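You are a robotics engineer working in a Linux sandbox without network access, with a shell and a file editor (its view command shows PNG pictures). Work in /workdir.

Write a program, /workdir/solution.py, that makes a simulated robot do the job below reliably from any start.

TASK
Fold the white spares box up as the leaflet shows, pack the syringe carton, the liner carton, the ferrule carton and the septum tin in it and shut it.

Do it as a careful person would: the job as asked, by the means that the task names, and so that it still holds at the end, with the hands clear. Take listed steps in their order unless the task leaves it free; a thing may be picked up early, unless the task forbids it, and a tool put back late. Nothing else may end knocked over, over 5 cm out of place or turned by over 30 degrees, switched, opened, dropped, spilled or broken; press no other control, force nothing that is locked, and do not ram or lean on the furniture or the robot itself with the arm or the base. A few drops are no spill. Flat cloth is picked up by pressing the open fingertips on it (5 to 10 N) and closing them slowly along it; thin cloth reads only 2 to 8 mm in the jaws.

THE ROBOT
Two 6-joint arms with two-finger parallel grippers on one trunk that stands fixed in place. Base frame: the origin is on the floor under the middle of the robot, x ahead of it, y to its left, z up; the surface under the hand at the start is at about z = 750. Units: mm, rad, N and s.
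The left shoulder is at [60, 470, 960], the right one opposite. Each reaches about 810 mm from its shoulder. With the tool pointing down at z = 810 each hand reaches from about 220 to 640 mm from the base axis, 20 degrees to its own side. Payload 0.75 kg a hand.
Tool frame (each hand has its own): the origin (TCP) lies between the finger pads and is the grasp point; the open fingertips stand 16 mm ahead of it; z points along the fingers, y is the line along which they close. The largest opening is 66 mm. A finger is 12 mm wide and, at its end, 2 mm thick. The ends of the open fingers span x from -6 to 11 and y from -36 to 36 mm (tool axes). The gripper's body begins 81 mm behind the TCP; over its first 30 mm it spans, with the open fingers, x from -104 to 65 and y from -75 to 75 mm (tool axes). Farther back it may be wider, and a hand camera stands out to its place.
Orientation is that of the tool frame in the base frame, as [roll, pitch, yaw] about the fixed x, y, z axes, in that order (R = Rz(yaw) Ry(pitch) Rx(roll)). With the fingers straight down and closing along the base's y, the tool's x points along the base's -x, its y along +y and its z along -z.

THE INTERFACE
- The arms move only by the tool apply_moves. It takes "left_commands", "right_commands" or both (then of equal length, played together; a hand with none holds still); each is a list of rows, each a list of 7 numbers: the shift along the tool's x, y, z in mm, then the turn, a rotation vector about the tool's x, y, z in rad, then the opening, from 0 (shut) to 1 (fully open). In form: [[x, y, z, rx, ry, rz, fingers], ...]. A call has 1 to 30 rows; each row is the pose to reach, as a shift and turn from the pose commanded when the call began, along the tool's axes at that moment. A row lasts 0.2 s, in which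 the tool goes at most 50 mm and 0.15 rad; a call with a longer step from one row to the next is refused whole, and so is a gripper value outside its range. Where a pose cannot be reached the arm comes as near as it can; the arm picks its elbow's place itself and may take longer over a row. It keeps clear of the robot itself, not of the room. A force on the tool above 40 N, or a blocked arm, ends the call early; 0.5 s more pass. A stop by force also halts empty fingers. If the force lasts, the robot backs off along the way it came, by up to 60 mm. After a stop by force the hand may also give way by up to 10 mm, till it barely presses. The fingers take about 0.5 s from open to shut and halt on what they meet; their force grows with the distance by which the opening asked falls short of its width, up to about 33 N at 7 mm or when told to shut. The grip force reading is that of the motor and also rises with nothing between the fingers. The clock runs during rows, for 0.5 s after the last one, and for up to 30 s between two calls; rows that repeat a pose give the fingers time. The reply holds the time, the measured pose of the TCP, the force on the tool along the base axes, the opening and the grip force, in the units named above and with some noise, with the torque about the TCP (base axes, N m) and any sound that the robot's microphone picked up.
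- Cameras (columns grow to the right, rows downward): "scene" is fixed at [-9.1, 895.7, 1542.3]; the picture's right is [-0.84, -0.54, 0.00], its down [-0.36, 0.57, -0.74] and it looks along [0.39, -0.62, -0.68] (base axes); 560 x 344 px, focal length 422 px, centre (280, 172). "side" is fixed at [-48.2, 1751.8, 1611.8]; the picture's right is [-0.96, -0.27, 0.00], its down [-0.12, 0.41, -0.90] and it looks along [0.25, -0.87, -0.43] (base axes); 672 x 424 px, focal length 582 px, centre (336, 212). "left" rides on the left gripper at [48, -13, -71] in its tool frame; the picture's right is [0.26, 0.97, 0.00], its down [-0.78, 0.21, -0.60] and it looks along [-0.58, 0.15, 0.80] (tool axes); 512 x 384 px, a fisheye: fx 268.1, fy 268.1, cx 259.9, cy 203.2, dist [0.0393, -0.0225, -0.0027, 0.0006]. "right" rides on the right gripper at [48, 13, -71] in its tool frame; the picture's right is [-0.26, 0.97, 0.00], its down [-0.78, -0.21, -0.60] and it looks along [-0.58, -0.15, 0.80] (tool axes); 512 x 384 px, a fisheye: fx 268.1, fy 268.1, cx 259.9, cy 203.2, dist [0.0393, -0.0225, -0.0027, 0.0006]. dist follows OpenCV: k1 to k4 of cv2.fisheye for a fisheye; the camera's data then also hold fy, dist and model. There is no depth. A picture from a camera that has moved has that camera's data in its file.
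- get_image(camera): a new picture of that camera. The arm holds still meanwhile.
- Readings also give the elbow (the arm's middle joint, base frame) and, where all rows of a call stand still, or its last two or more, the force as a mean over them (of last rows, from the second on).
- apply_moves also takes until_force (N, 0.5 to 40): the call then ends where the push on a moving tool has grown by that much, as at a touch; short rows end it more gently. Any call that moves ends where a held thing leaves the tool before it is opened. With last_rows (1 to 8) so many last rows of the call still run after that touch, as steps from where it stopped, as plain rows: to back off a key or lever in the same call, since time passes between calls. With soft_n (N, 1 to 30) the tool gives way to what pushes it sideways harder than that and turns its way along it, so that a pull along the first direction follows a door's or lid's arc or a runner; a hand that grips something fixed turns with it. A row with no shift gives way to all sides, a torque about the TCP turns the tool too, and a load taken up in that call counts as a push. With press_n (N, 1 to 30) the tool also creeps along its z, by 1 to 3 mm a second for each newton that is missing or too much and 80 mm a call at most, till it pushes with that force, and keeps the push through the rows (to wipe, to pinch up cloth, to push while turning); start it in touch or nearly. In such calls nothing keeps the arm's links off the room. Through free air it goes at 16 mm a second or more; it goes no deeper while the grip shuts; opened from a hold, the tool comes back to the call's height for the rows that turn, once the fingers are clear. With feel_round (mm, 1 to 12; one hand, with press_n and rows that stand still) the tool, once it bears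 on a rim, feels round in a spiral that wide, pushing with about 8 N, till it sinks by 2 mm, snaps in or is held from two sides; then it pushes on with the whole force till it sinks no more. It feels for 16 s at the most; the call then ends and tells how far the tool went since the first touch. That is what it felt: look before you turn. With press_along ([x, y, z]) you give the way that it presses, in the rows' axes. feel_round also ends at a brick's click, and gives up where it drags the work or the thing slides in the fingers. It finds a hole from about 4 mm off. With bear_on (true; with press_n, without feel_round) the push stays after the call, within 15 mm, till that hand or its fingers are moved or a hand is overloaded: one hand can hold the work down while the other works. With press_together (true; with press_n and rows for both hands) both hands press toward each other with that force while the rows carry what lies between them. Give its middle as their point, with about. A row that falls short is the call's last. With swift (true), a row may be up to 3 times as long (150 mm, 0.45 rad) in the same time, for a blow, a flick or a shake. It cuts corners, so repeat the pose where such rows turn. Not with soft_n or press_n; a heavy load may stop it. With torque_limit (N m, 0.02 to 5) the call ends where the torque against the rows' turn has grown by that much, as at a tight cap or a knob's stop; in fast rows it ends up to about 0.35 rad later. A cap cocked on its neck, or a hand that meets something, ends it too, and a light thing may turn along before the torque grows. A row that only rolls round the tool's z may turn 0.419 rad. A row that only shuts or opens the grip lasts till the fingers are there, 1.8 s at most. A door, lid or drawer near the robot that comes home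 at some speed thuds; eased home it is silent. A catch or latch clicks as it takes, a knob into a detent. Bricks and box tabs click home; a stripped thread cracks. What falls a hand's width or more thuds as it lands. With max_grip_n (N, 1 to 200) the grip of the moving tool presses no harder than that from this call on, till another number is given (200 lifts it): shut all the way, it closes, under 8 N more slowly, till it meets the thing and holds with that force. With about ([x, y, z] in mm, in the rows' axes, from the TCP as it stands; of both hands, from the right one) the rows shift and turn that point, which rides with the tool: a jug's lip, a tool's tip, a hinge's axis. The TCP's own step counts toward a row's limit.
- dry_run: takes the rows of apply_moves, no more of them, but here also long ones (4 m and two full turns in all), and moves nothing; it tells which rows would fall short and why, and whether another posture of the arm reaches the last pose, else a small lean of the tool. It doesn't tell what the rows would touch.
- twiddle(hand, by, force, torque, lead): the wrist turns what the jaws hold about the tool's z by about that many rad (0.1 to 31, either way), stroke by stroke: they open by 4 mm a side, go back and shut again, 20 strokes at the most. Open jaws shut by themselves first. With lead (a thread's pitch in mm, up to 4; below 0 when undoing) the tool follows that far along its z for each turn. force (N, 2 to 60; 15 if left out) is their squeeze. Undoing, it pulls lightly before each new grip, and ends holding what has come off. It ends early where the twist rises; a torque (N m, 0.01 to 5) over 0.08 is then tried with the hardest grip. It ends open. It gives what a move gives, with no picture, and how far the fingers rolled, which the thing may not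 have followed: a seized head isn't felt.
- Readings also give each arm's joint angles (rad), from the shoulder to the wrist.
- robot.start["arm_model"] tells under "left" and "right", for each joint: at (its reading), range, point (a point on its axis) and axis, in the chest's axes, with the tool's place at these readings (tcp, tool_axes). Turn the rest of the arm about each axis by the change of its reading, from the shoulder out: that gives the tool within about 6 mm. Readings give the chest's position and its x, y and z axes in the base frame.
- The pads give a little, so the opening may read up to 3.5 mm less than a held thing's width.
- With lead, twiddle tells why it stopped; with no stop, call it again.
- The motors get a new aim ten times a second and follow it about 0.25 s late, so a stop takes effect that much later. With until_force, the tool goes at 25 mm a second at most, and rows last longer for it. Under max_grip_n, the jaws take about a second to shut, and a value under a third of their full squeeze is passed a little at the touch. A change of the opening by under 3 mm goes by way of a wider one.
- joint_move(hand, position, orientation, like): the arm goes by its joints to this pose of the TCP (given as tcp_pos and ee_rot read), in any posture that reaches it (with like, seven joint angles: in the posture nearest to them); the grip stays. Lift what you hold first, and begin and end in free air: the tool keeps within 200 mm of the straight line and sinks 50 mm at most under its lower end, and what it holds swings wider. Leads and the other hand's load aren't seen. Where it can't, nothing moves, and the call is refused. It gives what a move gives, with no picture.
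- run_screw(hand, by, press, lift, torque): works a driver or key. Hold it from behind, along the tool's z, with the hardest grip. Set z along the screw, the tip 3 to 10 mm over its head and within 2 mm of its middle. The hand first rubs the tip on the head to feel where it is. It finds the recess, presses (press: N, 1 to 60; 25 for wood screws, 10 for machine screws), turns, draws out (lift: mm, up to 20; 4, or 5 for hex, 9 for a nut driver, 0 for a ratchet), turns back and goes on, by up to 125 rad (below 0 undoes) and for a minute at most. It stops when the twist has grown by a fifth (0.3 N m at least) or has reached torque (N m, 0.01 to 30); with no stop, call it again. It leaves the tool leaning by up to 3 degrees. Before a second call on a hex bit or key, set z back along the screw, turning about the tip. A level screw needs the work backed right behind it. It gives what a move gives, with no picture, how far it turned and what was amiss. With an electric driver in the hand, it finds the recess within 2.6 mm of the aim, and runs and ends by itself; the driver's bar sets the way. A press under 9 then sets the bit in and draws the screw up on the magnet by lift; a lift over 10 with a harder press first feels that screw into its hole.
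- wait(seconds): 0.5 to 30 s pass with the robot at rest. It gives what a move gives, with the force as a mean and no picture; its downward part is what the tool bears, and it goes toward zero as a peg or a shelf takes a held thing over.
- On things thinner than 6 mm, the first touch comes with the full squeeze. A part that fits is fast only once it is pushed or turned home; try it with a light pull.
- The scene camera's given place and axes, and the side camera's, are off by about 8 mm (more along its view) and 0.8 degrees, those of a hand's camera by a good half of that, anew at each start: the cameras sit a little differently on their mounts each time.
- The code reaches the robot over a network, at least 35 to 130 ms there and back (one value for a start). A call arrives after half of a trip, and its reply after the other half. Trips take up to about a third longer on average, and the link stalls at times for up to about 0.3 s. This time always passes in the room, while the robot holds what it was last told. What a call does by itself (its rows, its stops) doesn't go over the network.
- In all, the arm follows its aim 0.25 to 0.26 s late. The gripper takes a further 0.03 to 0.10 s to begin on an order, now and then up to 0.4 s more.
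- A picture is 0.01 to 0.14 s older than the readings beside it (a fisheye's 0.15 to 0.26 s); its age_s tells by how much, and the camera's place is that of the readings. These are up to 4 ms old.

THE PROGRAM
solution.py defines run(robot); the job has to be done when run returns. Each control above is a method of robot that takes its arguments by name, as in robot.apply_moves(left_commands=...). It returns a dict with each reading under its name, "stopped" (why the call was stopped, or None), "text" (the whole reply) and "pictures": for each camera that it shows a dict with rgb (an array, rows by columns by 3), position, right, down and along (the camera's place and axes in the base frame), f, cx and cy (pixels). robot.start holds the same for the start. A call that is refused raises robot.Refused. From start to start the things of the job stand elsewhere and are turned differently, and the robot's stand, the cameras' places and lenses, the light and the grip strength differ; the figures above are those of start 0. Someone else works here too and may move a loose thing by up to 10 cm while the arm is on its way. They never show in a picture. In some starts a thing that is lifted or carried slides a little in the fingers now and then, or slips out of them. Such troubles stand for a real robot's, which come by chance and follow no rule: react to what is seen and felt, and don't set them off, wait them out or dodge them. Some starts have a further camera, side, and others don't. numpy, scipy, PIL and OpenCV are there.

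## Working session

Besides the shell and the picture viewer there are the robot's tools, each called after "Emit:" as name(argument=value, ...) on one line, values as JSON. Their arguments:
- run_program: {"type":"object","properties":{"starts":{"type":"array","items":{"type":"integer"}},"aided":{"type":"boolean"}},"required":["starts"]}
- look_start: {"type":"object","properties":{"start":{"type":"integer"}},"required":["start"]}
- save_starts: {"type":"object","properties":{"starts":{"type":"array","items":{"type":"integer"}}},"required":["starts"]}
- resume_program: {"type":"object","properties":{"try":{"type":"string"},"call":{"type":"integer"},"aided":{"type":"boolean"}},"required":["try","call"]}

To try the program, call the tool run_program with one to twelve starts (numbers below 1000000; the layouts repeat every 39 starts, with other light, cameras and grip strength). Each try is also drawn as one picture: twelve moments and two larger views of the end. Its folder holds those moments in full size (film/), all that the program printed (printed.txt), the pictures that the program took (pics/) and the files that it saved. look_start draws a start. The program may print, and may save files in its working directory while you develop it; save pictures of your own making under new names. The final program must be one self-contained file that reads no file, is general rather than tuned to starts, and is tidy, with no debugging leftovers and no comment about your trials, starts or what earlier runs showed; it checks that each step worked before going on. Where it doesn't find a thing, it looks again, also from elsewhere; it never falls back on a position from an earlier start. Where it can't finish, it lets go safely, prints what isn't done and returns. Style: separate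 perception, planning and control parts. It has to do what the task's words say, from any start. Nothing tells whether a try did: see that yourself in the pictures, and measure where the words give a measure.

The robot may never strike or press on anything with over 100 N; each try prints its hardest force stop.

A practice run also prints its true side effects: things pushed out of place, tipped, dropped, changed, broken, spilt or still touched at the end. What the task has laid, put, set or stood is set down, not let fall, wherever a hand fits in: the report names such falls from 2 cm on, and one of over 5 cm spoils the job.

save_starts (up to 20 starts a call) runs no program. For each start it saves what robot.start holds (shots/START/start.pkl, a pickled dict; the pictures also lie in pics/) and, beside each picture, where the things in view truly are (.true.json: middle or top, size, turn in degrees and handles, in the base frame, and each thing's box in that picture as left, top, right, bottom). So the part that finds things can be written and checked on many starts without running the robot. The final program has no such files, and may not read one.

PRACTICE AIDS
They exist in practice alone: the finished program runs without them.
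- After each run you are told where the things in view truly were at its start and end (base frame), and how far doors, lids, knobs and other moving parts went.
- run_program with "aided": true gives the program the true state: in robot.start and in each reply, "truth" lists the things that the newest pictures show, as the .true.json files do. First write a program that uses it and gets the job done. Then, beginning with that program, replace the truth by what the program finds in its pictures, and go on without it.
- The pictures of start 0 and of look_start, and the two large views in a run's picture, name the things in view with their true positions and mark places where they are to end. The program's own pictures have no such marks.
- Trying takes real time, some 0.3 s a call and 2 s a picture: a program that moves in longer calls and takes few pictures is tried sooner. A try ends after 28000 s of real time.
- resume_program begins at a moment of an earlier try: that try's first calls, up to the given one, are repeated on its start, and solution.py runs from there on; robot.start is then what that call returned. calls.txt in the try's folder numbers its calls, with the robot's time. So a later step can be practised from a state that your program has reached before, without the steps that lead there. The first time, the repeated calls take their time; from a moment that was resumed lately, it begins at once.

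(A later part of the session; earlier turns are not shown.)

Emit:
run_program(starts=[0,39,78,117,156,195], aided=true)

```text
start 0: the program ran to its end; ended at 26 s after 17 calls; force stops 1, the hardest at 40 N; side effects: spares is still touched; picture: runs/007_start0/film.png
truly, at the start (base frame, mm): white spares box middle [412.0, 257.0, 751.0], turned 0.0 degrees; syringe carton middle [466.0, -183.0, 764.0], turned -121.0 degrees; white spares box inside top [412.0, 259.0, 753.0], turned 0.0 degrees; liner carton middle [404.0, -131.0, 763.0], turned -126.0 degrees; ferrule carton middle [351.0, -59.0, 763.0], turned -119.0 degrees; septum tin middle [304.0, -132.0, 764.0], turned -123.0 degrees; grey picking tray middle [392.0, -135.0, 756.0], turned -123.0 degrees; white spares box left side middle [294.0, 257.0, 751.0], turned to 0.0 degrees (shut 90.0, open 0.0); white spares box front wall middle [413.0, 149.0, 751.0], turned to -0.0 degrees (shut 90.0, open 0.0); white spares box left front ear middle [295.0, 149.0, 751.0], turned to -0.0 degrees (shut 90.0, open 0.0); white spares box wall top middle [413.0, 119.0, 751.0], turned to -0.0 degrees (shut 90.0, open 0.0); white spares box inner wall middle [413.0, 90.0, 751.0], turned to -0.0 degrees (shut 90.0, open 0.0); white spares box back wall middle [412.0, 366.0, 751.0], turned to -0.0 degrees (shut 90.0, open 0.0); white spares box left back ear middle [294.0, 364.0, 751.0], turned to 0.0 degrees (shut 90.0, open 0.0); headspace cap middle [605.0, -64.0, 821.0], turned -90.0 degrees; white spares box right side middle [530.0, 258.0, 751.0], turned to 0.0 degrees (shut 90.0, open 0.0)
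truly, at the end (base frame, mm): white spares box middle [412.0, 257.0, 751.0], turned 0.0 degrees; syringe carton middle [466.0, -183.0, 764.0], turned -121.0 degrees; white spares box inside top [412.0, 258.0, 753.0], turned 0.0 degrees; liner carton middle [404.0, -131.0, 763.0], turned -126.0 degrees; ferrule carton middle [351.0, -59.0, 763.0], turned -119.0 degrees; septum tin middle [304.0, -132.0, 764.0], turned -123.0 degrees; white spares box left side middle [294.0, 256.0, 752.0], turned to 0.1 degrees (shut 90.0, open 0.0); white spares box left front ear middle [295.0, 148.0, 752.0], turned to 0.0 degrees (shut 90.0, open 0.0); white spares box left back ear middle [294.0, 364.0, 752.0], turned to 0.1 degrees (shut 90.0, open 0.0); white spares box front wall middle [413.0, 148.0, 752.0], turned to 0.1 degrees (shut 90.0, open 0.0); white spares box back wall middle [412.0, 365.0, 751.0], turned to 0.0 degrees (shut 90.0, open 0.0); white spares box wall top middle [413.0, 119.0, 752.0], turned to -0.0 degrees (shut 90.0, open 0.0); white spares box inner wall middle [413.0, 89.0, 752.0], turned to 0.0 degrees (shut 90.0, open 0.0); white spares box left lid wing middle [304.0, 471.0, 752.0], turned to 0.0 degrees (shut 90.0, open 0.0); white spares box right side middle [530.0, 257.0, 752.0], turned to -0.0 degrees (shut 90.0, open 0.0); white spares box lid middle [411.0, 468.0, 752.0], turned to -0.0 degrees (shut 90.0, open 0.0)
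truly, parts that move: white spares box left side turns from 90 (shut) to 0 (open) degrees: 0 at the start, 0 to 0.1 on the way, 0.1 at the end; white spares box front wall turns from 90 (shut) to 0 (open) degrees: -0 at the start, -0 to 0.1 on the way, 0.1 at the end; white spares box left front ear turns from 90 (shut) to 0 (open) degrees: -0 at the start, -0 to -0 on the way, 0 at the end; white spares box wall top turns from 90 (shut) to 0 (open) degrees: -0 at the start, -0 to -0 on the way, -0 at the end; white spares box inner wall turns from 90 (shut) to 0 (open) degrees: -0 at the start, -0 to -0 on the way, 0 at the end; white spares box back wall turns from 90 (shut) to 0 (open) degrees: -0 at the start, -0 to -0 on the way, 0 at the end; white spares box left back ear turns from 90 (shut) to 0 (open) degrees: 0 at the start, 0 to 0.1 on the way, 0.1 at the end; white spares box right side turns from 90 (shut) to 0 (open) degrees: 0 at the start, 0 to 0 on the way, -0 at the end

start 39: the program ran to its end; ended at 26 s after 15 calls; force stops 1, the hardest at 46 N; side effects: none; picture: runs/007_start39/film.png
truly, at the start (base frame, mm): white spares box middle [412.0, 257.0, 751.0], turned 0.0 degrees; syringe carton middle [466.0, -183.0, 764.0], turned -121.0 degrees; white spares box inside top [412.0, 259.0, 753.0], turned 0.0 degrees; liner carton middle [404.0, -131.0, 763.0], turned -126.0 degrees; ferrule carton middle [351.0, -59.0, 763.0], turned -119.0 degrees; septum tin middle [304.0, -132.0, 764.0], turned -123.0 degrees; white spares box front wall middle [413.0, 149.0, 751.0], turned to -0.0 degrees (shut 90.0, open 0.0); white spares box wall top middle [413.0, 119.0, 751.0], turned to -0.0 degrees (shut 90.0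, open 0.0); white spares box left side middle [294.0, 257.0, 751.0], turned to 0.0 degrees (shut 90.0, open 0.0); white spares box right side middle [530.0, 258.0, 751.0], turned to 0.0 degrees (shut 90.0, open 0.0); white spares box inner wall middle [413.0, 90.0, 751.0], turned to -0.0 degrees (shut 90.0, open 0.0); white spares box left front ear middle [295.0, 149.0, 751.0], turned to -0.0 degrees (shut 90.0, open 0.0); white spares box back wall middle [412.0, 366.0, 751.0], turned to -0.0 degrees (shut 90.0, open 0.0); white spares box right front ear middle [531.0, 150.0, 751.0], turned to -0.0 degrees (shut 90.0, open 0.0); vial cap middle [604.0, 200.0, 782.0], turned -90.0 degrees; vial cap middle [604.0, 157.0, 782.0], turned -90.0 degrees
truly, at the end (base frame, mm): white spares box middle [413.0, 257.0, 751.0], turned 0.0 degrees; syringe carton middle [466.0, -183.0, 764.0], turned -121.0 degrees; white spares box inside top [413.0, 259.0, 753.0], turned 0.0 degrees; liner carton middle [404.0, -131.0, 763.0], turned -126.0 degrees; ferrule carton middle [351.0, -59.0, 763.0], turned -119.0 degrees; septum tin middle [304.0, -132.0, 764.0], turned -123.0 degrees; white spares box left side middle [295.0, 256.0, 752.0], turned to 0.0 degrees (shut 90.0, open 0.0); white spares box left front ear middle [296.0, 149.0, 752.0], turned to -0.0 degrees (shut 90.0, open 0.0); white spares box left back ear middle [295.0, 364.0, 752.0], turned to 0.0 degrees (shut 90.0, open 0.0); white spares box front wall middle [414.0, 149.0, 751.0], turned to -0.0 degrees (shut 90.0, open 0.0); white spares box back wall middle [413.0, 365.0, 751.0], turned to 0.0 degrees (shut 90.0, open 0.0); white spares box wall top middle [414.0, 119.0, 751.0], turned to 0.0 degrees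 (shut 90.0, open 0.0); white spares box inner wall middle [414.0, 89.0, 751.0], turned to 0.0 degrees (shut 90.0, open 0.0); white spares box left lid wing middle [305.0, 471.0, 752.0], turned to 0.0 degrees (shut 90.0, open 0.0); white spares box right side middle [531.0, 258.0, 752.0], turned to 0.0 degrees (shut 90.0, open 0.0); white spares box lid middle [412.0, 468.0, 751.0], turned to -0.0 degrees (shut 90.0, open 0.0)
truly, parts that move: white spares box front wall turns from 90 (shut) to 0 (open) degrees: -0 at the start, -0 to -0 on the way, -0 at the end; white spares box wall top turns from 90 (shut) to 0 (open) degrees: -0 at the start, -0 to -0 on the way, 0 at the end; white spares box left side turns from 90 (shut) to 0 (open) degrees: 0 at the start, 0 to 0 on the way, 0 at the end; white spares box right side turns from 90 (shut) to 0 (open) degrees: 0 at the start, 0 to 0 on the way, 0 at the end; white spares box inner wall turns from 90 (shut) to 0 (open) degrees: -0 at the start, -0 to -0 on the way, 0 at the end; white spares box left front ear turns from 90 (shut) to 0 (open) degrees: -0 at the start, -0 to -0 on the way, -0 at the end; white spares box back wall turns from 90 (shut) to 0 (open) degrees: -0 at the start, -0 to -0 on the way, 0 at the end; white spares box right front ear turns from 90 (shut) to 0 (open) degrees: -0 at the start, -0 to -0 on the way, -0 at the end

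start 78: the program ran to its end; ended at 26 s after 17 calls; force stops 1, the hardest at 40 N; side effects: none; picture: runs/007_start78/film.png
truly, at the start (base frame, mm): white spares box middle [412.0, 257.0, 751.0], turned 0.0 degrees; syringe carton middle [466.0, -183.0, 764.0], turned -121.0 degrees; white spares box inside top [412.0, 259.0, 753.0], turned 0.0 degrees; liner carton middle [404.0, -131.0, 763.0], turned -126.0 degrees; ferrule carton middle [351.0, -59.0, 763.0], turned -119.0 degrees; septum tin middle [304.0, -132.0, 764.0], turned -123.0 degrees; white spares box left front ear middle [295.0, 149.0, 751.0], turned to -0.0 degrees (shut 90.0, open 0.0); white spares box left side middle [294.0, 257.0, 751.0], turned to 0.0 degrees (shut 90.0, open 0.0); white spares box front wall middle [413.0, 149.0, 751.0], turned to -0.0 degrees (shut 90.0, open 0.0); grey picking tray middle [392.0, -135.0, 756.0], turned -123.0 degrees; white spares box wall top middle [413.0, 119.0, 751.0], turned to -0.0 degrees (shut 90.0, open 0.0); white spares box inner wall middle [413.0, 90.0, 751.0], turned to -0.0 degrees (shut 90.0, open 0.0); white spares box left back ear middle [294.0, 364.0, 751.0], turned to 0.0 degrees (shut 90.0, open 0.0); white spares box back wall middle [412.0, 366.0, 751.0], turned to -0.0 degrees (shut 90.0, open 0.0); white spares box right front ear middle [531.0, 150.0, 751.0], turned to -0.0 degrees (shut 90.0, open 0.0); white spares box right side middle [530.0, 258.0, 751.0], turned to 0.0 degrees (shut 90.0, open 0.0)
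truly, at the end (base frame, mm): white spares box middle [413.0, 257.0, 751.0], turned 0.0 degrees; syringe carton middle [466.0, -183.0, 764.0], turned -121.0 degrees; white spares box inside top [413.0, 258.0, 753.0], turned 0.0 degrees; liner carton middle [404.0, -131.0, 763.0], turned -126.0 degrees; ferrule carton middle [351.0, -59.0, 763.0], turned -119.0 degrees; septum tin middle [304.0, -132.0, 764.0], turned -123.0 degrees; white spares box left side middle [294.0, 256.0, 751.0], turned to -0.0 degrees (shut 90.0, open 0.0); white spares box left front ear middle [295.0, 149.0, 752.0], turned to 0.2 degrees (shut 90.0, open 0.0); white spares box left back ear middle [294.0, 364.0, 752.0], turned to 0.2 degrees (shut 90.0, open 0.0); white spares box front wall middle [413.0, 148.0, 752.0], turned to 0.1 degrees (shut 90.0, open 0.0); white spares box back wall middle [412.0, 365.0, 752.0], turned to 0.0 degrees (shut 90.0, open 0.0); white spares box wall top middle [413.0, 119.0, 752.0], turned to -0.0 degrees (shut 90.0, open 0.0); white spares box inner wall middle [413.0, 89.0, 752.0], turned to -0.0 degrees (shut 90.0, open 0.0); white spares box left lid wing middle [304.0, 471.0, 752.0], turned to 0.0 degrees (shut 90.0, open 0.0); white spares box right side middle [531.0, 257.0, 752.0], turned to -0.0 degrees (shut 90.0, open 0.0); white spares box lid middle [412.0, 468.0, 752.0], turned to -0.0 degrees (shut 90.0, open 0.0)
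truly, parts that move: white spares box left front ear turns from 90 (shut) to 0 (open) degrees: -0 at the start, -0 to 0.2 on the way, 0.2 at the end; white spares box left side turns from 90 (shut) to 0 (open) degrees: 0 at the start, 0 to 0 on the way, -0 at the end; white spares box front wall turns from 90 (shut) to 0 (open) degrees: -0 at the start, -0 to 0.1 on the way, 0.1 at the end; white spares box wall top turns from 90 (shut) to 0 (open) degrees: -0 at the start, -0 to -0 on the way, -0 at the end; white spares box inner wall turns from 90 (shut) to 0 (open) degrees: -0 at the start, -0 to -0 on the way, -0 at the end; white spares box left back ear turns from 90 (shut) to 0 (open) degrees: 0 at the start, 0 to 0.2 on the way, 0.2 at the end; white spares box back wall turns from 90 (shut) to 0 (open) degrees: -0 at the start, -0 to -0 on the way, 0 at the end; white spares box right front ear turns from 90 (shut) to 0 (open) degrees: -0 at the start, -0 to -0 on the way, -0 at the end

start 117: the program ran to its end; ended at 28 s after 16 calls; force stops 1, the hardest at 51 N; side effects: none; picture: runs/007_start117/film.png
truly, at the start (base frame, mm): white spares box middle [412.0, 257.0, 751.0], turned 0.0 degrees; syringe carton middle [466.0, -183.0, 764.0], turned -121.0 degrees; white spares box inside top [412.0, 259.0, 753.0], turned 0.0 degrees; liner carton middle [404.0, -131.0, 763.0], turned -126.0 degrees; ferrule carton middle [351.0, -59.0, 763.0], turned -119.0 degrees; septum tin middle [304.0, -132.0, 764.0], turned -123.0 degrees; white spares box left side middle [294.0, 257.0, 751.0], turned to 0.0 degrees (shut 90.0, open 0.0); white spares box front wall middle [413.0, 149.0, 751.0], turned to -0.0 degrees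 (shut 90.0, open 0.0); white spares box left front ear middle [295.0, 149.0, 751.0], turned to -0.0 degrees (shut 90.0, open 0.0); white spares box wall top middle [413.0, 119.0, 751.0], turned to -0.0 degrees (shut 90.0, open 0.0); white spares box left back ear middle [294.0, 364.0, 751.0], turned to 0.0 degrees (shut 90.0, open 0.0); white spares box back wall middle [412.0, 366.0, 751.0], turned to -0.0 degrees (shut 90.0, open 0.0); white spares box inner wall middle [413.0, 90.0, 751.0], turned to -0.0 degrees (shut 90.0, open 0.0); white spares box right side middle [530.0, 258.0, 751.0], turned to 0.0 degrees (shut 90.0, open 0.0); grey picking tray middle [392.0, -135.0, 756.0], turned -123.0 degrees; white spares box right front ear middle [531.0, 150.0, 751.0], turned to -0.0 degrees (shut 90.0, open 0.0)
truly, at the end (base frame, mm): white spares box middle [412.0, 257.0, 751.0], turned 0.0 degrees; syringe carton middle [466.0, -183.0, 764.0], turned -121.0 degrees; white spares box inside top [412.0, 259.0, 753.0], turned 0.0 degrees; liner carton middle [404.0, -131.0, 763.0], turned -126.0 degrees; ferrule carton middle [351.0, -59.0, 763.0], turned -119.0 degrees; septum tin middle [304.0, -132.0, 764.0], turned -123.0 degrees; white spares box left side middle [294.0, 257.0, 751.0], turned to 0.0 degrees (shut 90.0, open 0.0); white spares box left front ear middle [295.0, 149.0, 751.0], turned to -0.0 degrees (shut 90.0, open 0.0); white spares box left back ear middle [294.0, 364.0, 751.0], turned to 0.0 degrees (shut 90.0, open 0.0); white spares box front wall middle [413.0, 149.0, 751.0], turned to -0.0 degrees (shut 90.0, open 0.0); white spares box back wall middle [412.0, 366.0, 751.0], turned to -0.0 degrees (shut 90.0, open 0.0); white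 spares box wall top middle [413.0, 119.0, 751.0], turned to -0.0 degrees (shut 90.0, open 0.0); white spares box inner wall middle [413.0, 90.0, 751.0], turned to -0.0 degrees (shut 90.0, open 0.0); white spares box left lid wing middle [304.0, 472.0, 751.0], turned to 0.0 degrees (shut 90.0, open 0.0); white spares box right side middle [530.0, 258.0, 751.0], turned to 0.0 degrees (shut 90.0, open 0.0); white spares box lid middle [412.0, 469.0, 751.0], turned to 0.0 degrees (shut 90.0, open 0.0)
truly, parts that move: white spares box left side turns from 90 (shut) to 0 (open) degrees: 0 at the start, 0 to 0 on the way, 0 at the end; white spares box front wall turns from 90 (shut) to 0 (open) degrees: -0 at the start, -0 to -0 on the way, -0 at the end; white spares box left front ear turns from 90 (shut) to 0 (open) degrees: -0 at the start, -0 to -0 on the way, -0 at the end; white spares box wall top turns from 90 (shut) to 0 (open) degrees: -0 at the start, -0 to -0 on the way, -0 at the end; white spares box left back ear turns from 90 (shut) to 0 (open) degrees: 0 at the start, 0 to 0 on the way, 0 at the end; white spares box back wall turns from 90 (shut) to 0 (open) degrees: -0 at the start, -0 to -0 on the way, -0 at the end; white spares box inner wall turns from 90 (shut) to 0 (open) degrees: -0 at the start, -0 to -0 on the way, -0 at the end; white spares box right side turns from 90 (shut) to 0 (open) degrees: 0 at the start, 0 to 0 on the way, 0 at the end

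start 156: the program ran to its end; ended at 48 s after 26 calls; force stops 0; side effects: none; picture: runs/007_start156/film.png
truly, at the start (base frame, mm): white spares box middle [412.0, 257.0, 751.0], turned 0.0 degrees; syringe carton middle [466.0, -183.0, 764.0], turned -121.0 degrees; white spares box inside top [412.0, 259.0, 753.0], turned 0.0 degrees; liner carton middle [404.0, -131.0, 763.0], turned -126.0 degrees; ferrule carton middle [351.0, -59.0, 763.0], turned -119.0 degrees; septum tin middle [304.0, -132.0, 764.0], turned -123.0 degrees; grey picking tray middle [392.0, -135.0, 756.0], turned -123.0 degrees; white spares box left front ear middle [295.0, 149.0, 751.0], turned to -0.0 degrees (shut 90.0, open 0.0); white spares box front wall middle [413.0, 149.0, 751.0], turned to -0.0 degrees (shut 90.0, open 0.0); white spares box wall top middle [413.0, 119.0, 751.0], turned to -0.0 degrees (shut 90.0, open 0.0); white spares box left side middle [294.0, 257.0, 751.0], turned to 0.0 degrees (shut 90.0, open 0.0); white spares box inner wall middle [413.0, 90.0, 751.0], turned to -0.0 degrees (shut 90.0, open 0.0); headspace cap middle [605.0, -64.0, 821.0], turned -90.0 degrees; headspace cap middle [613.0, -12.0, 821.0], turned -90.0 degrees; headspace cap middle [605.0, 40.0, 821.0], turned -90.0 degrees; headspace vial middle [605.0, -64.0, 787.0], turned -90.0 degrees
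truly, at the end (base frame, mm): white spares box middle [423.0, 257.0, 751.0], turned 2.0 degrees; syringe carton middle [466.0, -183.0, 764.0], turned -121.0 degrees; white spares box inside top [423.0, 259.0, 753.0], turned 2.0 degrees; liner carton middle [404.0, -131.0, 763.0], turned -126.0 degrees; ferrule carton middle [351.0, -59.0, 763.0], turned -119.0 degrees; septum tin middle [304.0, -132.0, 764.0], turned -123.0 degrees; white spares box left side middle [305.0, 254.0, 755.0], turned to 8.2 degrees (shut 90.0, open 0.0); white spares box left front ear middle [309.0, 147.0, 755.0], turned to 0.4 degrees (shut 90.0, open 0.0); white spares box left back ear middle [303.0, 362.0, 755.0], turned to 0.2 degrees (shut 90.0, open 0.0); white spares box front wall middle [426.0, 149.0, 752.0], turned to 0.2 degrees (shut 90.0, open 0.0); white spares box back wall middle [420.0, 366.0, 752.0], turned to 0.1 degrees (shut 90.0, open 0.0); white spares box wall top middle [427.0, 119.0, 752.0], turned to -0.0 degrees (shut 90.0, open 0.0); white spares box inner wall middle [428.0, 90.0, 752.0], turned to -0.0 degrees (shut 90.0, open 0.0); white spares box left lid wing middle [310.0, 469.0, 752.0], turned to 0.0 degrees (shut 90.0, open 0.0); grey picking tray middle [392.0, -135.0, 756.0], turned -123.0 degrees; white spares box right side middle [541.0, 260.0, 751.0], turned to -0.0 degrees (shut 90.0, open 0.0)
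truly, parts that move: white spares box left front ear turns from 90 (shut) to 0 (open) degrees: -0 at the start, -0 to 0.4 on the way, 0.4 at the end; white spares box front wall turns from 90 (shut) to 0 (open) degrees: -0 at the start, -0 to 0.3 on the way, 0.2 at the end; white spares box wall top turns from 90 (shut) to 0 (open) degrees: -0 at the start, -0 to -0 on the way, -0 at the end; white spares box left side turns from 90 (shut) to 0 (open) degrees: 0 at the start, 0 to 27.4 on the way, 8.2 at the end; white spares box inner wall turns from 90 (shut) to 0 (open) degrees: -0 at the start, -0 to -0 on the way, -0 at the end; white spares box back wall turns from 90 (shut) to 0 (open) degrees: -0 at the start, -0 to 0.1 on the way, 0.1 at the end; white spares box left back ear turns from 90 (shut) to 0 (open) degrees: 0 at the start, 0 to 0.2 on the way, 0.2 at the end; white spares box right side turns from 90 (shut) to 0 (open) degrees: 0 at the start, 0 to 0 on the way, -0 at the end

start 195: the program ran to its end; ended at 27 s after 15 calls; force stops 1, the hardest at 44 N; side effects: none; picture: runs/007_start195/film.png
truly, at the start (base frame, mm): white spares box middle [412.0, 257.0, 751.0], turned 0.0 degrees; syringe carton middle [466.0, -183.0, 764.0], turned -121.0 degrees; white spares box inside top [412.0, 259.0, 753.0], turned 0.0 degrees; liner carton middle [404.0, -131.0, 763.0], turned -126.0 degrees; ferrule carton middle [351.0, -59.0, 763.0], turned -119.0 degrees; septum tin middle [304.0, -132.0, 764.0], turned -123.0 degrees; grey picking tray middle [392.0, -135.0, 756.0], turned -123.0 degrees; headspace cap middle [605.0, -64.0, 821.0], turned -90.0 degrees; lab beaker middle [615.0, -150.0, 797.0],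 turned -90.0 degrees; white spares box left side middle [294.0, 257.0, 751.0], turned to 0.0 degrees (shut 90.0, open 0.0); headspace vial middle [605.0, -64.0, 787.0], turned -90.0 degrees; white spares box left front ear middle [295.0, 149.0, 751.0], turned to -0.0 degrees (shut 90.0, open 0.0); white spares box front wall middle [413.0, 149.0, 751.0], turned to -0.0 degrees (shut 90.0, open 0.0); headspace cap middle [613.0, -12.0, 821.0], turned -90.0 degrees; white spares box wall top middle [413.0, 119.0, 751.0], turned to -0.0 degrees (shut 90.0, open 0.0); white spares box left back ear middle [294.0, 364.0, 751.0], turned to 0.0 degrees (shut 90.0, open 0.0)
truly, at the end (base frame, mm): white spares box middle [412.0, 257.0, 751.0], turned 0.0 degrees; syringe carton middle [466.0, -183.0, 764.0], turned -121.0 degrees; white spares box inside top [412.0, 259.0, 753.0], turned 0.0 degrees; liner carton middle [404.0, -131.0, 763.0], turned -126.0 degrees; ferrule carton middle [351.0, -59.0, 763.0], turned -119.0 degrees; septum tin middle [304.0, -132.0, 764.0], turned -123.0 degrees; white spares box left side middle [294.0, 257.0, 751.0], turned to 0.0 degrees (shut 90.0, open 0.0); white spares box left front ear middle [295.0, 149.0, 751.0], turned to -0.0 degrees (shut 90.0, open 0.0); white spares box left back ear middle [294.0, 364.0, 751.0], turned to 0.0 degrees (shut 90.0, open 0.0); white spares box front wall middle [413.0, 149.0, 751.0], turned to -0.0 degrees (shut 90.0, open 0.0); white spares box back wall middle [412.0, 366.0, 751.0], turned to -0.0 degrees (shut 90.0, open 0.0); white spares box wall top middle [413.0, 119.0, 751.0], turned to -0.0 degrees (shut 90.0, open 0.0); white spares box inner wall middle [413.0, 90.0, 751.0],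 turned to -0.0 degrees (shut 90.0, open 0.0); grey picking tray middle [392.0, -135.0, 756.0], turned -123.0 degrees; white spares box left lid wing middle [304.0, 472.0, 751.0], turned to 0.0 degrees (shut 90.0, open 0.0); white spares box right side middle [530.0, 258.0, 751.0], turned to 0.0 degrees (shut 90.0, open 0.0)
truly, parts that move: white spares box left side turns from 90 (shut) to 0 (open) degrees: 0 at the start, 0 to 0 on the way, 0 at the end; white spares box left front ear turns from 90 (shut) to 0 (open) degrees: -0 at the start, -0 to -0 on the way, -0 at the end; white spares box front wall turns from 90 (shut) to 0 (open) degrees: -0 at the start, -0 to -0 on the way, -0 at the end; white spares box wall top turns from 90 (shut) to 0 (open) degrees: -0 at the start, -0 to -0 on the way, -0 at the end; white spares box left back ear turns from 90 (shut) to 0 (open) degrees: 0 at the start, 0 to 0 on the way, 0 at the end; white spares box back wall turns from 90 (shut) to 0 (open) degrees: -0 at the start, -0 to -0 on the way, -0 at the end; white spares box right side turns from 90 (shut) to 0 (open) degrees: 0 at the start, 0 to 0 on the way, 0 at the end; white spares box right back ear turns from 90 (shut) to 0 (open) degrees: 0 at the start, 0 to 0 on the way, 0 at the end
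```

```bash
cd /workdir; for s in 0 39 78 117 156 195; do echo == $s; tail -n +11 runs/007_start$s/more.txt; done
```

```text
== 0
15  [-148.8    0.3    0.4] [-83.   -0.3   3.5] err [0.  0.  5.6] [ 0.1  0.1 -0.5] w 65.9 g 0.0 F [ 1.  0. 31.] | [412, 257, 751] y0 t0 
16  [-148.9    0.5    0.4] [-85.8  -0.2   3.3] err [-3.9  0.2  5.4] [ 0.1  0.2 -0.6] w 63.2 g 6.8 F [-16.  13.  30.] | [411, 257, 751] y0 t0 
TROUBLE stopped in row 1 (left hand): the force on the tool passed its limit at 40 N (the readings are from after the stop); the commanded pose is now the measured one
== 39
TROUBLE stopped in row 6 (left hand): the force on the tool passed its limit at 46 N (the readings are from after the stop); the commanded pose is now the measured one
== 78
15  [-148.5   -0.5   -0.1] [-82.4  -0.9   3.2] err [ 0.5 -0.7  5.3] [-0.1  0.  -0.3] w 66.1 g 0.1 F [ 0.  2. 30.] | [412, 257, 751] y0 t0 
16  [-148.3   -0.2   -0.2] [-85.7  -0.6   2.6] err [-3.6 -0.4  4.8] [ 0.1  0.2 -0.4] w 62.6 g 5.2 F [-19.  12.  26.] | [412, 257, 751] y0 t0 
TROUBLE stopped in row 2 (left hand): the force on the tool passed its limit at 40 N (the readings are from after the stop); the commanded pose is now the measured one
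== 117
15  [-146.8    0.4    0.3] [-81.    0.4   4.7] err [2.  0.4 6.9] [0.3 0.1 0. ] w 65.9 g 0.0 F [-1.  5. 38.] | [412, 257, 751] y0 t0 
TROUBLE stopped in row 2 (left hand): the force on the tool passed its limit at 51 N (the readings are from after the stop); the commanded pose is now the measured one
== 156
15  [-150.1    1.     0.2] [-84.1   0.4   3.5] err [-1.2  0.7  4.5] [ 0.3 -0.  -0.5] w 66.1 g 0.0 F [ 0.  1. 26.] | [412, 257, 751] y0 t0 
16  [-147.5    0.8    0.4] [-86.9   0.4   3.2] err [-3.8  0.6  4.4] [-0.1  0.2 -0.3] w 60.6 g 0.1 F [-14.   7.  21.] | [412, 257, 751] y0 t0 
17  [-138.2   -0.8    0.4] [-89.6  -0.3   2.9] err [-1.4 -0.6  4.2] [-0.3 -0.2  0.6] w 48.6 g 8.5 F [-12.   8.  19.] | [418, 259, 751] y1 t0 side_l=0
18 roll0 [-136.8   -1.6    3. ] [-88.7  -1.1   3.5] err [-0.2 -1.4  4.4] [-0.4 -0.5  0.6] w 48.1 g 8.4 F [-10.   6.  12.] | [419, 258, 751] y1 t0 side_l=3
19 roll5 [-136.5   -1.6    7.6] [-88.6  -1.1   3.7] err [-0.1 -1.4  4.2] [-0.4 -0.4  0.6] w 48.1 g 7.9 F [-10.   6.  12.] | [419, 258, 751] y1 t0 side_l=8
20 roll12 [-135.4   -1.8   13.6] [-88.2  -1.3   4. ] err [ 0.1 -1.6  3.8] [-0.3 -0.5  0.7] w 48.1 g 8.2 F [-12.   6.  13.] | [419, 258, 751] y1 t0 side_l=15
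21 roll25 [-131.7   -2.    24.7] [-87.8  -1.6   4.8] err [ 0.  -1.8  3.4] [-0.2 -0.7  0.7] w 48.1 g 7.4 F [-11.   5.  12.] | [419, 258, 751] y1 t0 side_l=27
23  [-139.5   -3.4   30.5] [-80.5  -2.7   3.6] err [-0.2 -3.   5.7] [-0.4 -0.6  0.9] w 64.9 g 0.1 F [-0. -1.  6.] | [423, 257, 751] y2 t0 side_l=8
24  [-133.3   -1.7   99.9] [-67.3  -1.7  99.3] err [-0.3 -1.7 -0.4] [-0.3  0.5  0. ] w 66.0 g 0.0 F [10. -8. -2.] | [423, 257, 751] y2 t0 side_l=8
25  [-133.3   -1.7   99.9] [-67.3  -1.7  99.3] err [-0.3 -1.7 -0.4] [-0.3  0.5  0. ] w 66.0 g 0.0 F [10. -8. -2.] | [423, 257, 751] y2 t0 side_l=8
26  [-133.3   -1.7   99.9] [-67.3  -1.7  99.3] err [-0.3 -1.7 -0.4] [-0.3  0.5  0. ] w 66.0 g 0.0 F [10. -8. -2.] | [423, 257, 751] y2 t0 side_l=8
== 195
TROUBLE stopped in row 6 (left hand): the force on the tool passed its limit at 44 N (the readings are from after the stop); the commanded pose is now the measured one
```

```bash
cd /workdir && ls && wc -l src/*.py exp/*.py && cat src/a_geom.py src/b_kin.py src/c_model.py
```

```text
__pycache__
an1.py
an2.py
an3.py
an4.py
an5.py
an6.py
cal.pkl
dev.py
exp
fit0.py
geo.py
mk
ortho.py
pics
runs
shots
solution.py
src
start0
summ.py
t1.py
t2.py
v
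  137 src/a_geom.py
   79 src/b_kin.py
   77 src/c_model.py
  382 src/d_see.py
  146 src/e_arm.py
   46 src/z_dev.py
   41 exp/e1.py
   17 exp/e2.py
   19 exp/e3.py
  944 total
import numpy as np
import cv2
from scipy import ndimage
from scipy.optimize import least_squares
from scipy.spatial.transform import Rotation

# =====================================================================================
# Geometry: poses are 4 x 4 matrices, lengths are in mm, angles in degrees unless noted
# =====================================================================================

X, Y, Z = np.eye(3)


def vec(*v):
    return np.array(v, float)


def unit(v):
    v = np.asarray(v, float)
    return v / np.linalg.norm(v)


def sin(deg):
    return np.sin(np.radians(deg))


def cos(deg):
    return np.cos(np.radians(deg))


def rot(axis, deg):
    return Rotation.from_rotvec(unit(axis) * np.radians(deg)).as_matrix()


def pose(R=None, p=(0, 0, 0)):
    T = np.eye(4)
    if R is not None:
        T[:3, :3] = R
    T[:3, 3] = p
    return T


def inv(T):
    return pose(T[:3, :3].T, -T[:3, :3].T @ T[:3, 3])


def apply(T, pts):
    return np.asarray(pts, float) @ T[:3, :3].T + T[:3, 3]


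def turn_about(point, axis, deg):
    R = rot(axis, deg)
    return pose(R, np.asarray(point, float) - R @ point)


def to_six(T):
    """Shift (mm) and rotation vector (rad) of a pose."""
    return np.r_[T[:3, 3], Rotation.from_matrix(T[:3, :3]).as_rotvec()]


def from_six(v):
    return pose(Rotation.from_rotvec(v[3:6]).as_matrix(), v[:3])


def blend(A, B, t):
    """The pose that lies the share t of the way from A to B."""
    return A @ from_six(t * to_six(inv(A) @ B))


def flat_pose(x, y, z, yaw):
    return pose(rot(Z, yaw), (x, y, z))


def yaw_of(T):
    return np.degrees(np.arctan2(T[1, 0], T[0, 0]))


def wrap(deg, period=360.0):
    return (deg + period / 2) % period - period / 2


class View:
    """A picture with its lens and the pose of its camera (axes: right, down, along)."""

    def __init__(self, picture):
        self.rgb = np.asarray(picture["rgb"])
        self.height, self.width = self.rgb.shape[:2]
        axes = np.c_[picture["right"], picture["down"], picture["along"]]
        self.T = pose(Rotation.from_matrix(axes).as_matrix(), picture["position"])
        self.f = vec(picture["f"], picture.get("fy", picture["f"]))
        self.c = vec(picture["cx"], picture["cy"])
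        self.fisheye = picture.get("model") == "fisheye"
        self.dist = np.asarray(picture.get("dist", np.zeros(5)), float)

    def _radius(self, theta):
        t2, k = theta * theta, self.dist
        return theta * (1 + t2 * (k[0] + t2 * (k[1] + t2 * (k[2] + t2 * k[3]))))

    def pixels(self, pts):
        """Pixels of points given in the camera's frame."""
        pts = np.asarray(pts, float)
        if self.fisheye:
            r = np.hypot(pts[..., 0], pts[..., 1]) + 1e-9
            theta = np.arctan2(r, pts[..., 2])
            scale = np.where(theta < 1.35, self._radius(theta), 10.0) / r
            return pts[..., :2] * scale[..., None] * self.f + self.c
        xy = pts[..., :2] / np.maximum(pts[..., 2:], 1e-3)
        return xy * self.f + self.c

    def project(self, pts, T=None):
        return self.pixels(apply(inv(self.T if T is None else T), pts))

    def rays(self, px):
        """Unit rays of pixels in the camera's frame."""
        xy = (np.asarray(px, float) - self.c) / self.f
        if self.fisheye:
            r = np.linalg.norm(xy, axis=-1) + 1e-9
            table = np.linspace(0, 1.35, 400)
            theta = np.interp(r, self._radius(table), table)
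            return np.concatenate([xy * (np.sin(theta) / r)[..., None], np.cos(theta)[..., None]], -1)
        d = np.concatenate([xy, np.ones(xy.shape[:-1] + (1,))], -1)
        return d / np.linalg.norm(d, axis=-1, keepdims=True)

    def on_level(self, px, z, T=None):
        """Points at height z that the pixels look at."""
        T = self.T if T is None else T
        d = self.rays(px) @ T[:3, :3].T
        return T[:3, 3] + d * ((z - T[2, 3]) / np.minimum(d[..., 2], -1e-3))[..., None]

    def sample(self, image, px):
        px = np.asarray(px, np.float32)
        flat = px.reshape(-1, 2)
        n = len(flat)
        grid = np.zeros((-(-n // 1024) * 1024, 2), np.float32)
        grid[:n] = flat
        out = cv2.remap(image, grid.reshape(-1, 1024, 2), None, cv2.INTER_LINEAR)
        return out.reshape((-1,) + image.shape[2:])[:n].reshape(px.shape[:-1] + image.shape[2:])


# =====================================================================================
# Kinematics of one arm
# =====================================================================================

UPPER_ARM, ELBOW_OFFSET, FOREARM, WRIST_TO_TCP = 300.0, 60.0, 300.0, 199.8
TIP = 16.0          # the fingertips' place along the tool's z
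FULL_OPENING = 66.0


def _ry(a):
    c, s = np.cos(a), np.sin(a)
    return np.array([[c, 0, s], [0, 1, 0], [-s, 0, c]])


def _rz(a):
    c, s = np.cos(a), np.sin(a)
    return np.array([[c, -s, 0], [s, c, 0], [0, 0, 1]])


class Chain:
    """Six joints (rad): waist, shoulder, elbow, forearm roll, wrist pitch, wrist roll."""

    USED = [0, 1, 3, 4, 5, 6]

    def __init__(self, start, side):
        model = start["arm_model"][side]
        self.shoulder = np.add(start["chest position"], model["point"][1])
        self.limits = np.array(model["range"])[self.USED]
        mirror = np.sign(model["axis"][0][2])
        self.sign = vec(mirror, 1, 1, mirror, 1, mirror)

    def frames(self, q):
        """Elbow, wrist and the turn of every link."""
        a = q * self.sign
        R0 = _rz(a[0])
        R1 = R0 @ _ry(a[1])
        R2 = R1 @ _ry(a[2])
        R3 = R2 @ _rz(a[3])
        R4 = R3 @ _ry(a[4])
        elbow = self.shoulder + R1 @ vec(ELBOW_OFFSET, 0, UPPER_ARM)
        return elbow, elbow + FOREARM * R2[:, 2], (R0, R1, R2, R3, R4, R4 @ _rz(a[5]))

    def forward(self, q):
        _, wrist, turns = self.frames(q)
        return pose(turns[5], wrist + WRIST_TO_TCP * turns[5][:, 2])

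    def jacobian(self, q, point):
        """Speed of a point of the hand (3 rows) and of its turn (3 rows) for each joint."""
        elbow, wrist, turns = self.frames(q)
        axes = np.array([R[:, k] for R, k in zip(turns, (2, 1, 1, 2, 1, 2))]) * self.sign[:, None]
        pivots = np.array([self.shoulder, self.shoulder, elbow, wrist, wrist, wrist])
        return np.vstack([np.cross(axes, point - pivots).T, axes.T])

    def inverse(self, T, near):
        """The joints for a pose, in the posture nearest to the given one; None out of reach."""
        w = T[:3, 3] - WRIST_TO_TCP * T[:3, 2] - self.shoulder
        heading, r = np.arctan2(w[1], w[0]), np.hypot(w[0], w[1])
        upper, d = np.hypot(UPPER_ARM, ELBOW_OFFSET), np.linalg.norm(w)
        if d > upper + FOREARM - 1:
            return None
        skew = np.arctan2(ELBOW_OFFSET, UPPER_ARM)
        shoulder = np.arctan2(r, w[2]) - np.arccos((upper**2 + d * d - FOREARM**2) / (2 * upper * d)) - skew
        elbow = np.arccos((d * d - upper**2 - FOREARM**2) / (2 * upper * FOREARM)) + skew
        M = (_rz(heading) @ _ry(shoulder + elbow)).T @ T[:3, :3]
        options = []
        for s in (1, -1):
            a = vec(heading, shoulder, elbow, np.arctan2(s * M[1, 2], s * M[0, 2]),
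                    s * np.arccos(np.clip(M[2, 2], -1, 1)), np.arctan2(s * M[2, 1], -s * M[2, 0]))
            q = a * self.sign
            options.append(near + (q - near + np.pi) % (2 * np.pi) - np.pi)
        return min(options, key=lambda q: np.abs(q - near).sum())

    def margin(self, q):
        """How far (rad) the joints keep from their limits."""
        if q is None:
            return -1.0
        return float(np.min(np.minimum(q - self.limits[:, 0], self.limits[:, 1] - q)))


# =====================================================================================
# The box: panels of the blank in the floor's frame (x to its right, y to its back, z up)
# =====================================================================================

TABLE_Z = 750.0
CARD = 2.9          # thickness of the card


class Panel:
    def __init__(self, parent, outline, hinge=None, outward=None):
        """The outline is convex; the hinge is a point of the crease, outward leads away from it."""
        self.parent = parent
        self.outline = np.array(outline, float)
        if cv2.contourArea(self.outline.astype(np.float32), True) < 0:
            self.outline = self.outline[::-1]
        sides = np.roll(self.outline, -1, 0) - self.outline
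        self.normals = np.c_[sides[:, 1], -sides[:, 0]] / np.linalg.norm(sides, axis=1)[:, None]
        self.offsets = (self.normals * self.outline).sum(1)
        if parent:
            self.hinge, self.outward = vec(*hinge, CARD / 2), vec(*outward, 0)
            self.axis = np.cross(self.outward, Z)
            self.length = float((self.outline @ outward).max() - np.dot(hinge, outward))

    def outside(self, xy):
        """How far points of the panel's plane lie beyond its outline."""
        return (xy @ self.normals.T - self.offsets).max(-1)


def _blank():
    def across(*half):
        return list(half) + [(-x, y) for x, y in reversed(half)]

    panels = {"floor": Panel(None, across((91.5, -81.5), (91.5, 81.5))),
              "front": Panel("floor", across((92.5, -134.7), (92.5, -81.5)), (0, -81.5), (0, -1)),
              "top": Panel("front", across((89, -141.5), (89, -134.7)), (0, -134.7), (0, -1)),
              "inner": Panel("top", across((85.5, -191.3), (88.5, -141.5)), (0, -141.5), (0, -1)),
              "back": Panel("floor", across((92, 81.5), (92, 135)), (0, 81.5), (0, 1)),
              "lid": Panel("back", across((87.5, 135), (87.5, 288)), (0, 135), (0, 1)),
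              "flap": Panel("lid", across((83.5, 288), (71.5, 333.5)), (0, 288), (0, 1))}
    ear = [(95, 78), (142.5, 78), (142, 121.5), (133, 137.7), (95, 137.7)]
    wing = [(87.5, 142.3), (101, 146.7), (112, 156.7), (124, 173.3), (132.5, 191.7), (132.5, 265.7), (87.5, 282)]
    for s, tag in ((-1, "l"), (1, "r")):
        side = [(s * x, y) for x, y in ((91.5, -78), (144.7, -78), (144.7, 78), (91.5, 78))]
        panels["side_" + tag] = Panel("floor", side, (s * 91.5, 0), (s, 0))
        for e, end in ((-1, "f"), (1, "b")):
            panels["ear_" + tag + end] = Panel("side_" + tag, [(s * x, e * y) for x, y in ear], (s * 118, e * 78), (0, e))
        panels["wing_" + tag] = Panel("lid", [(s * x, y) for x, y in wing], (s * 87.5, 212), (s, 0))
    return panels


PANELS = _blank()
NAMES = list(PANELS)
HINGES = NAMES[1:]


def carried_by(hinge, name):
    while name and name != hinge:
        name = PANELS[name].parent
    return name == hinge


def panel_poses(floor, angles):
    """Pose of every panel's flat coordinates, from the floor's pose and the folds' angles."""
    poses = {"floor": floor}
    for name in HINGES:
        p = PANELS[name]
        poses[name] = poses[p.parent] @ turn_about(p.hinge, p.axis, angles.get(name, 0.0))
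    return poses


def finger_corners(opening, side):
    """Corners of the last 30 mm of a finger in the tool's frame; side is the sign of its y."""
    half = opening / 2
    return np.array([(x, side * (half + y), TIP) for x in (-2.2, 7.45) for y in (0, 2.4)]
                    + [(x, side * (half + y), TIP - 30) for x in (-12.75, 13.75) for y in (2.85, 14.6)])
```

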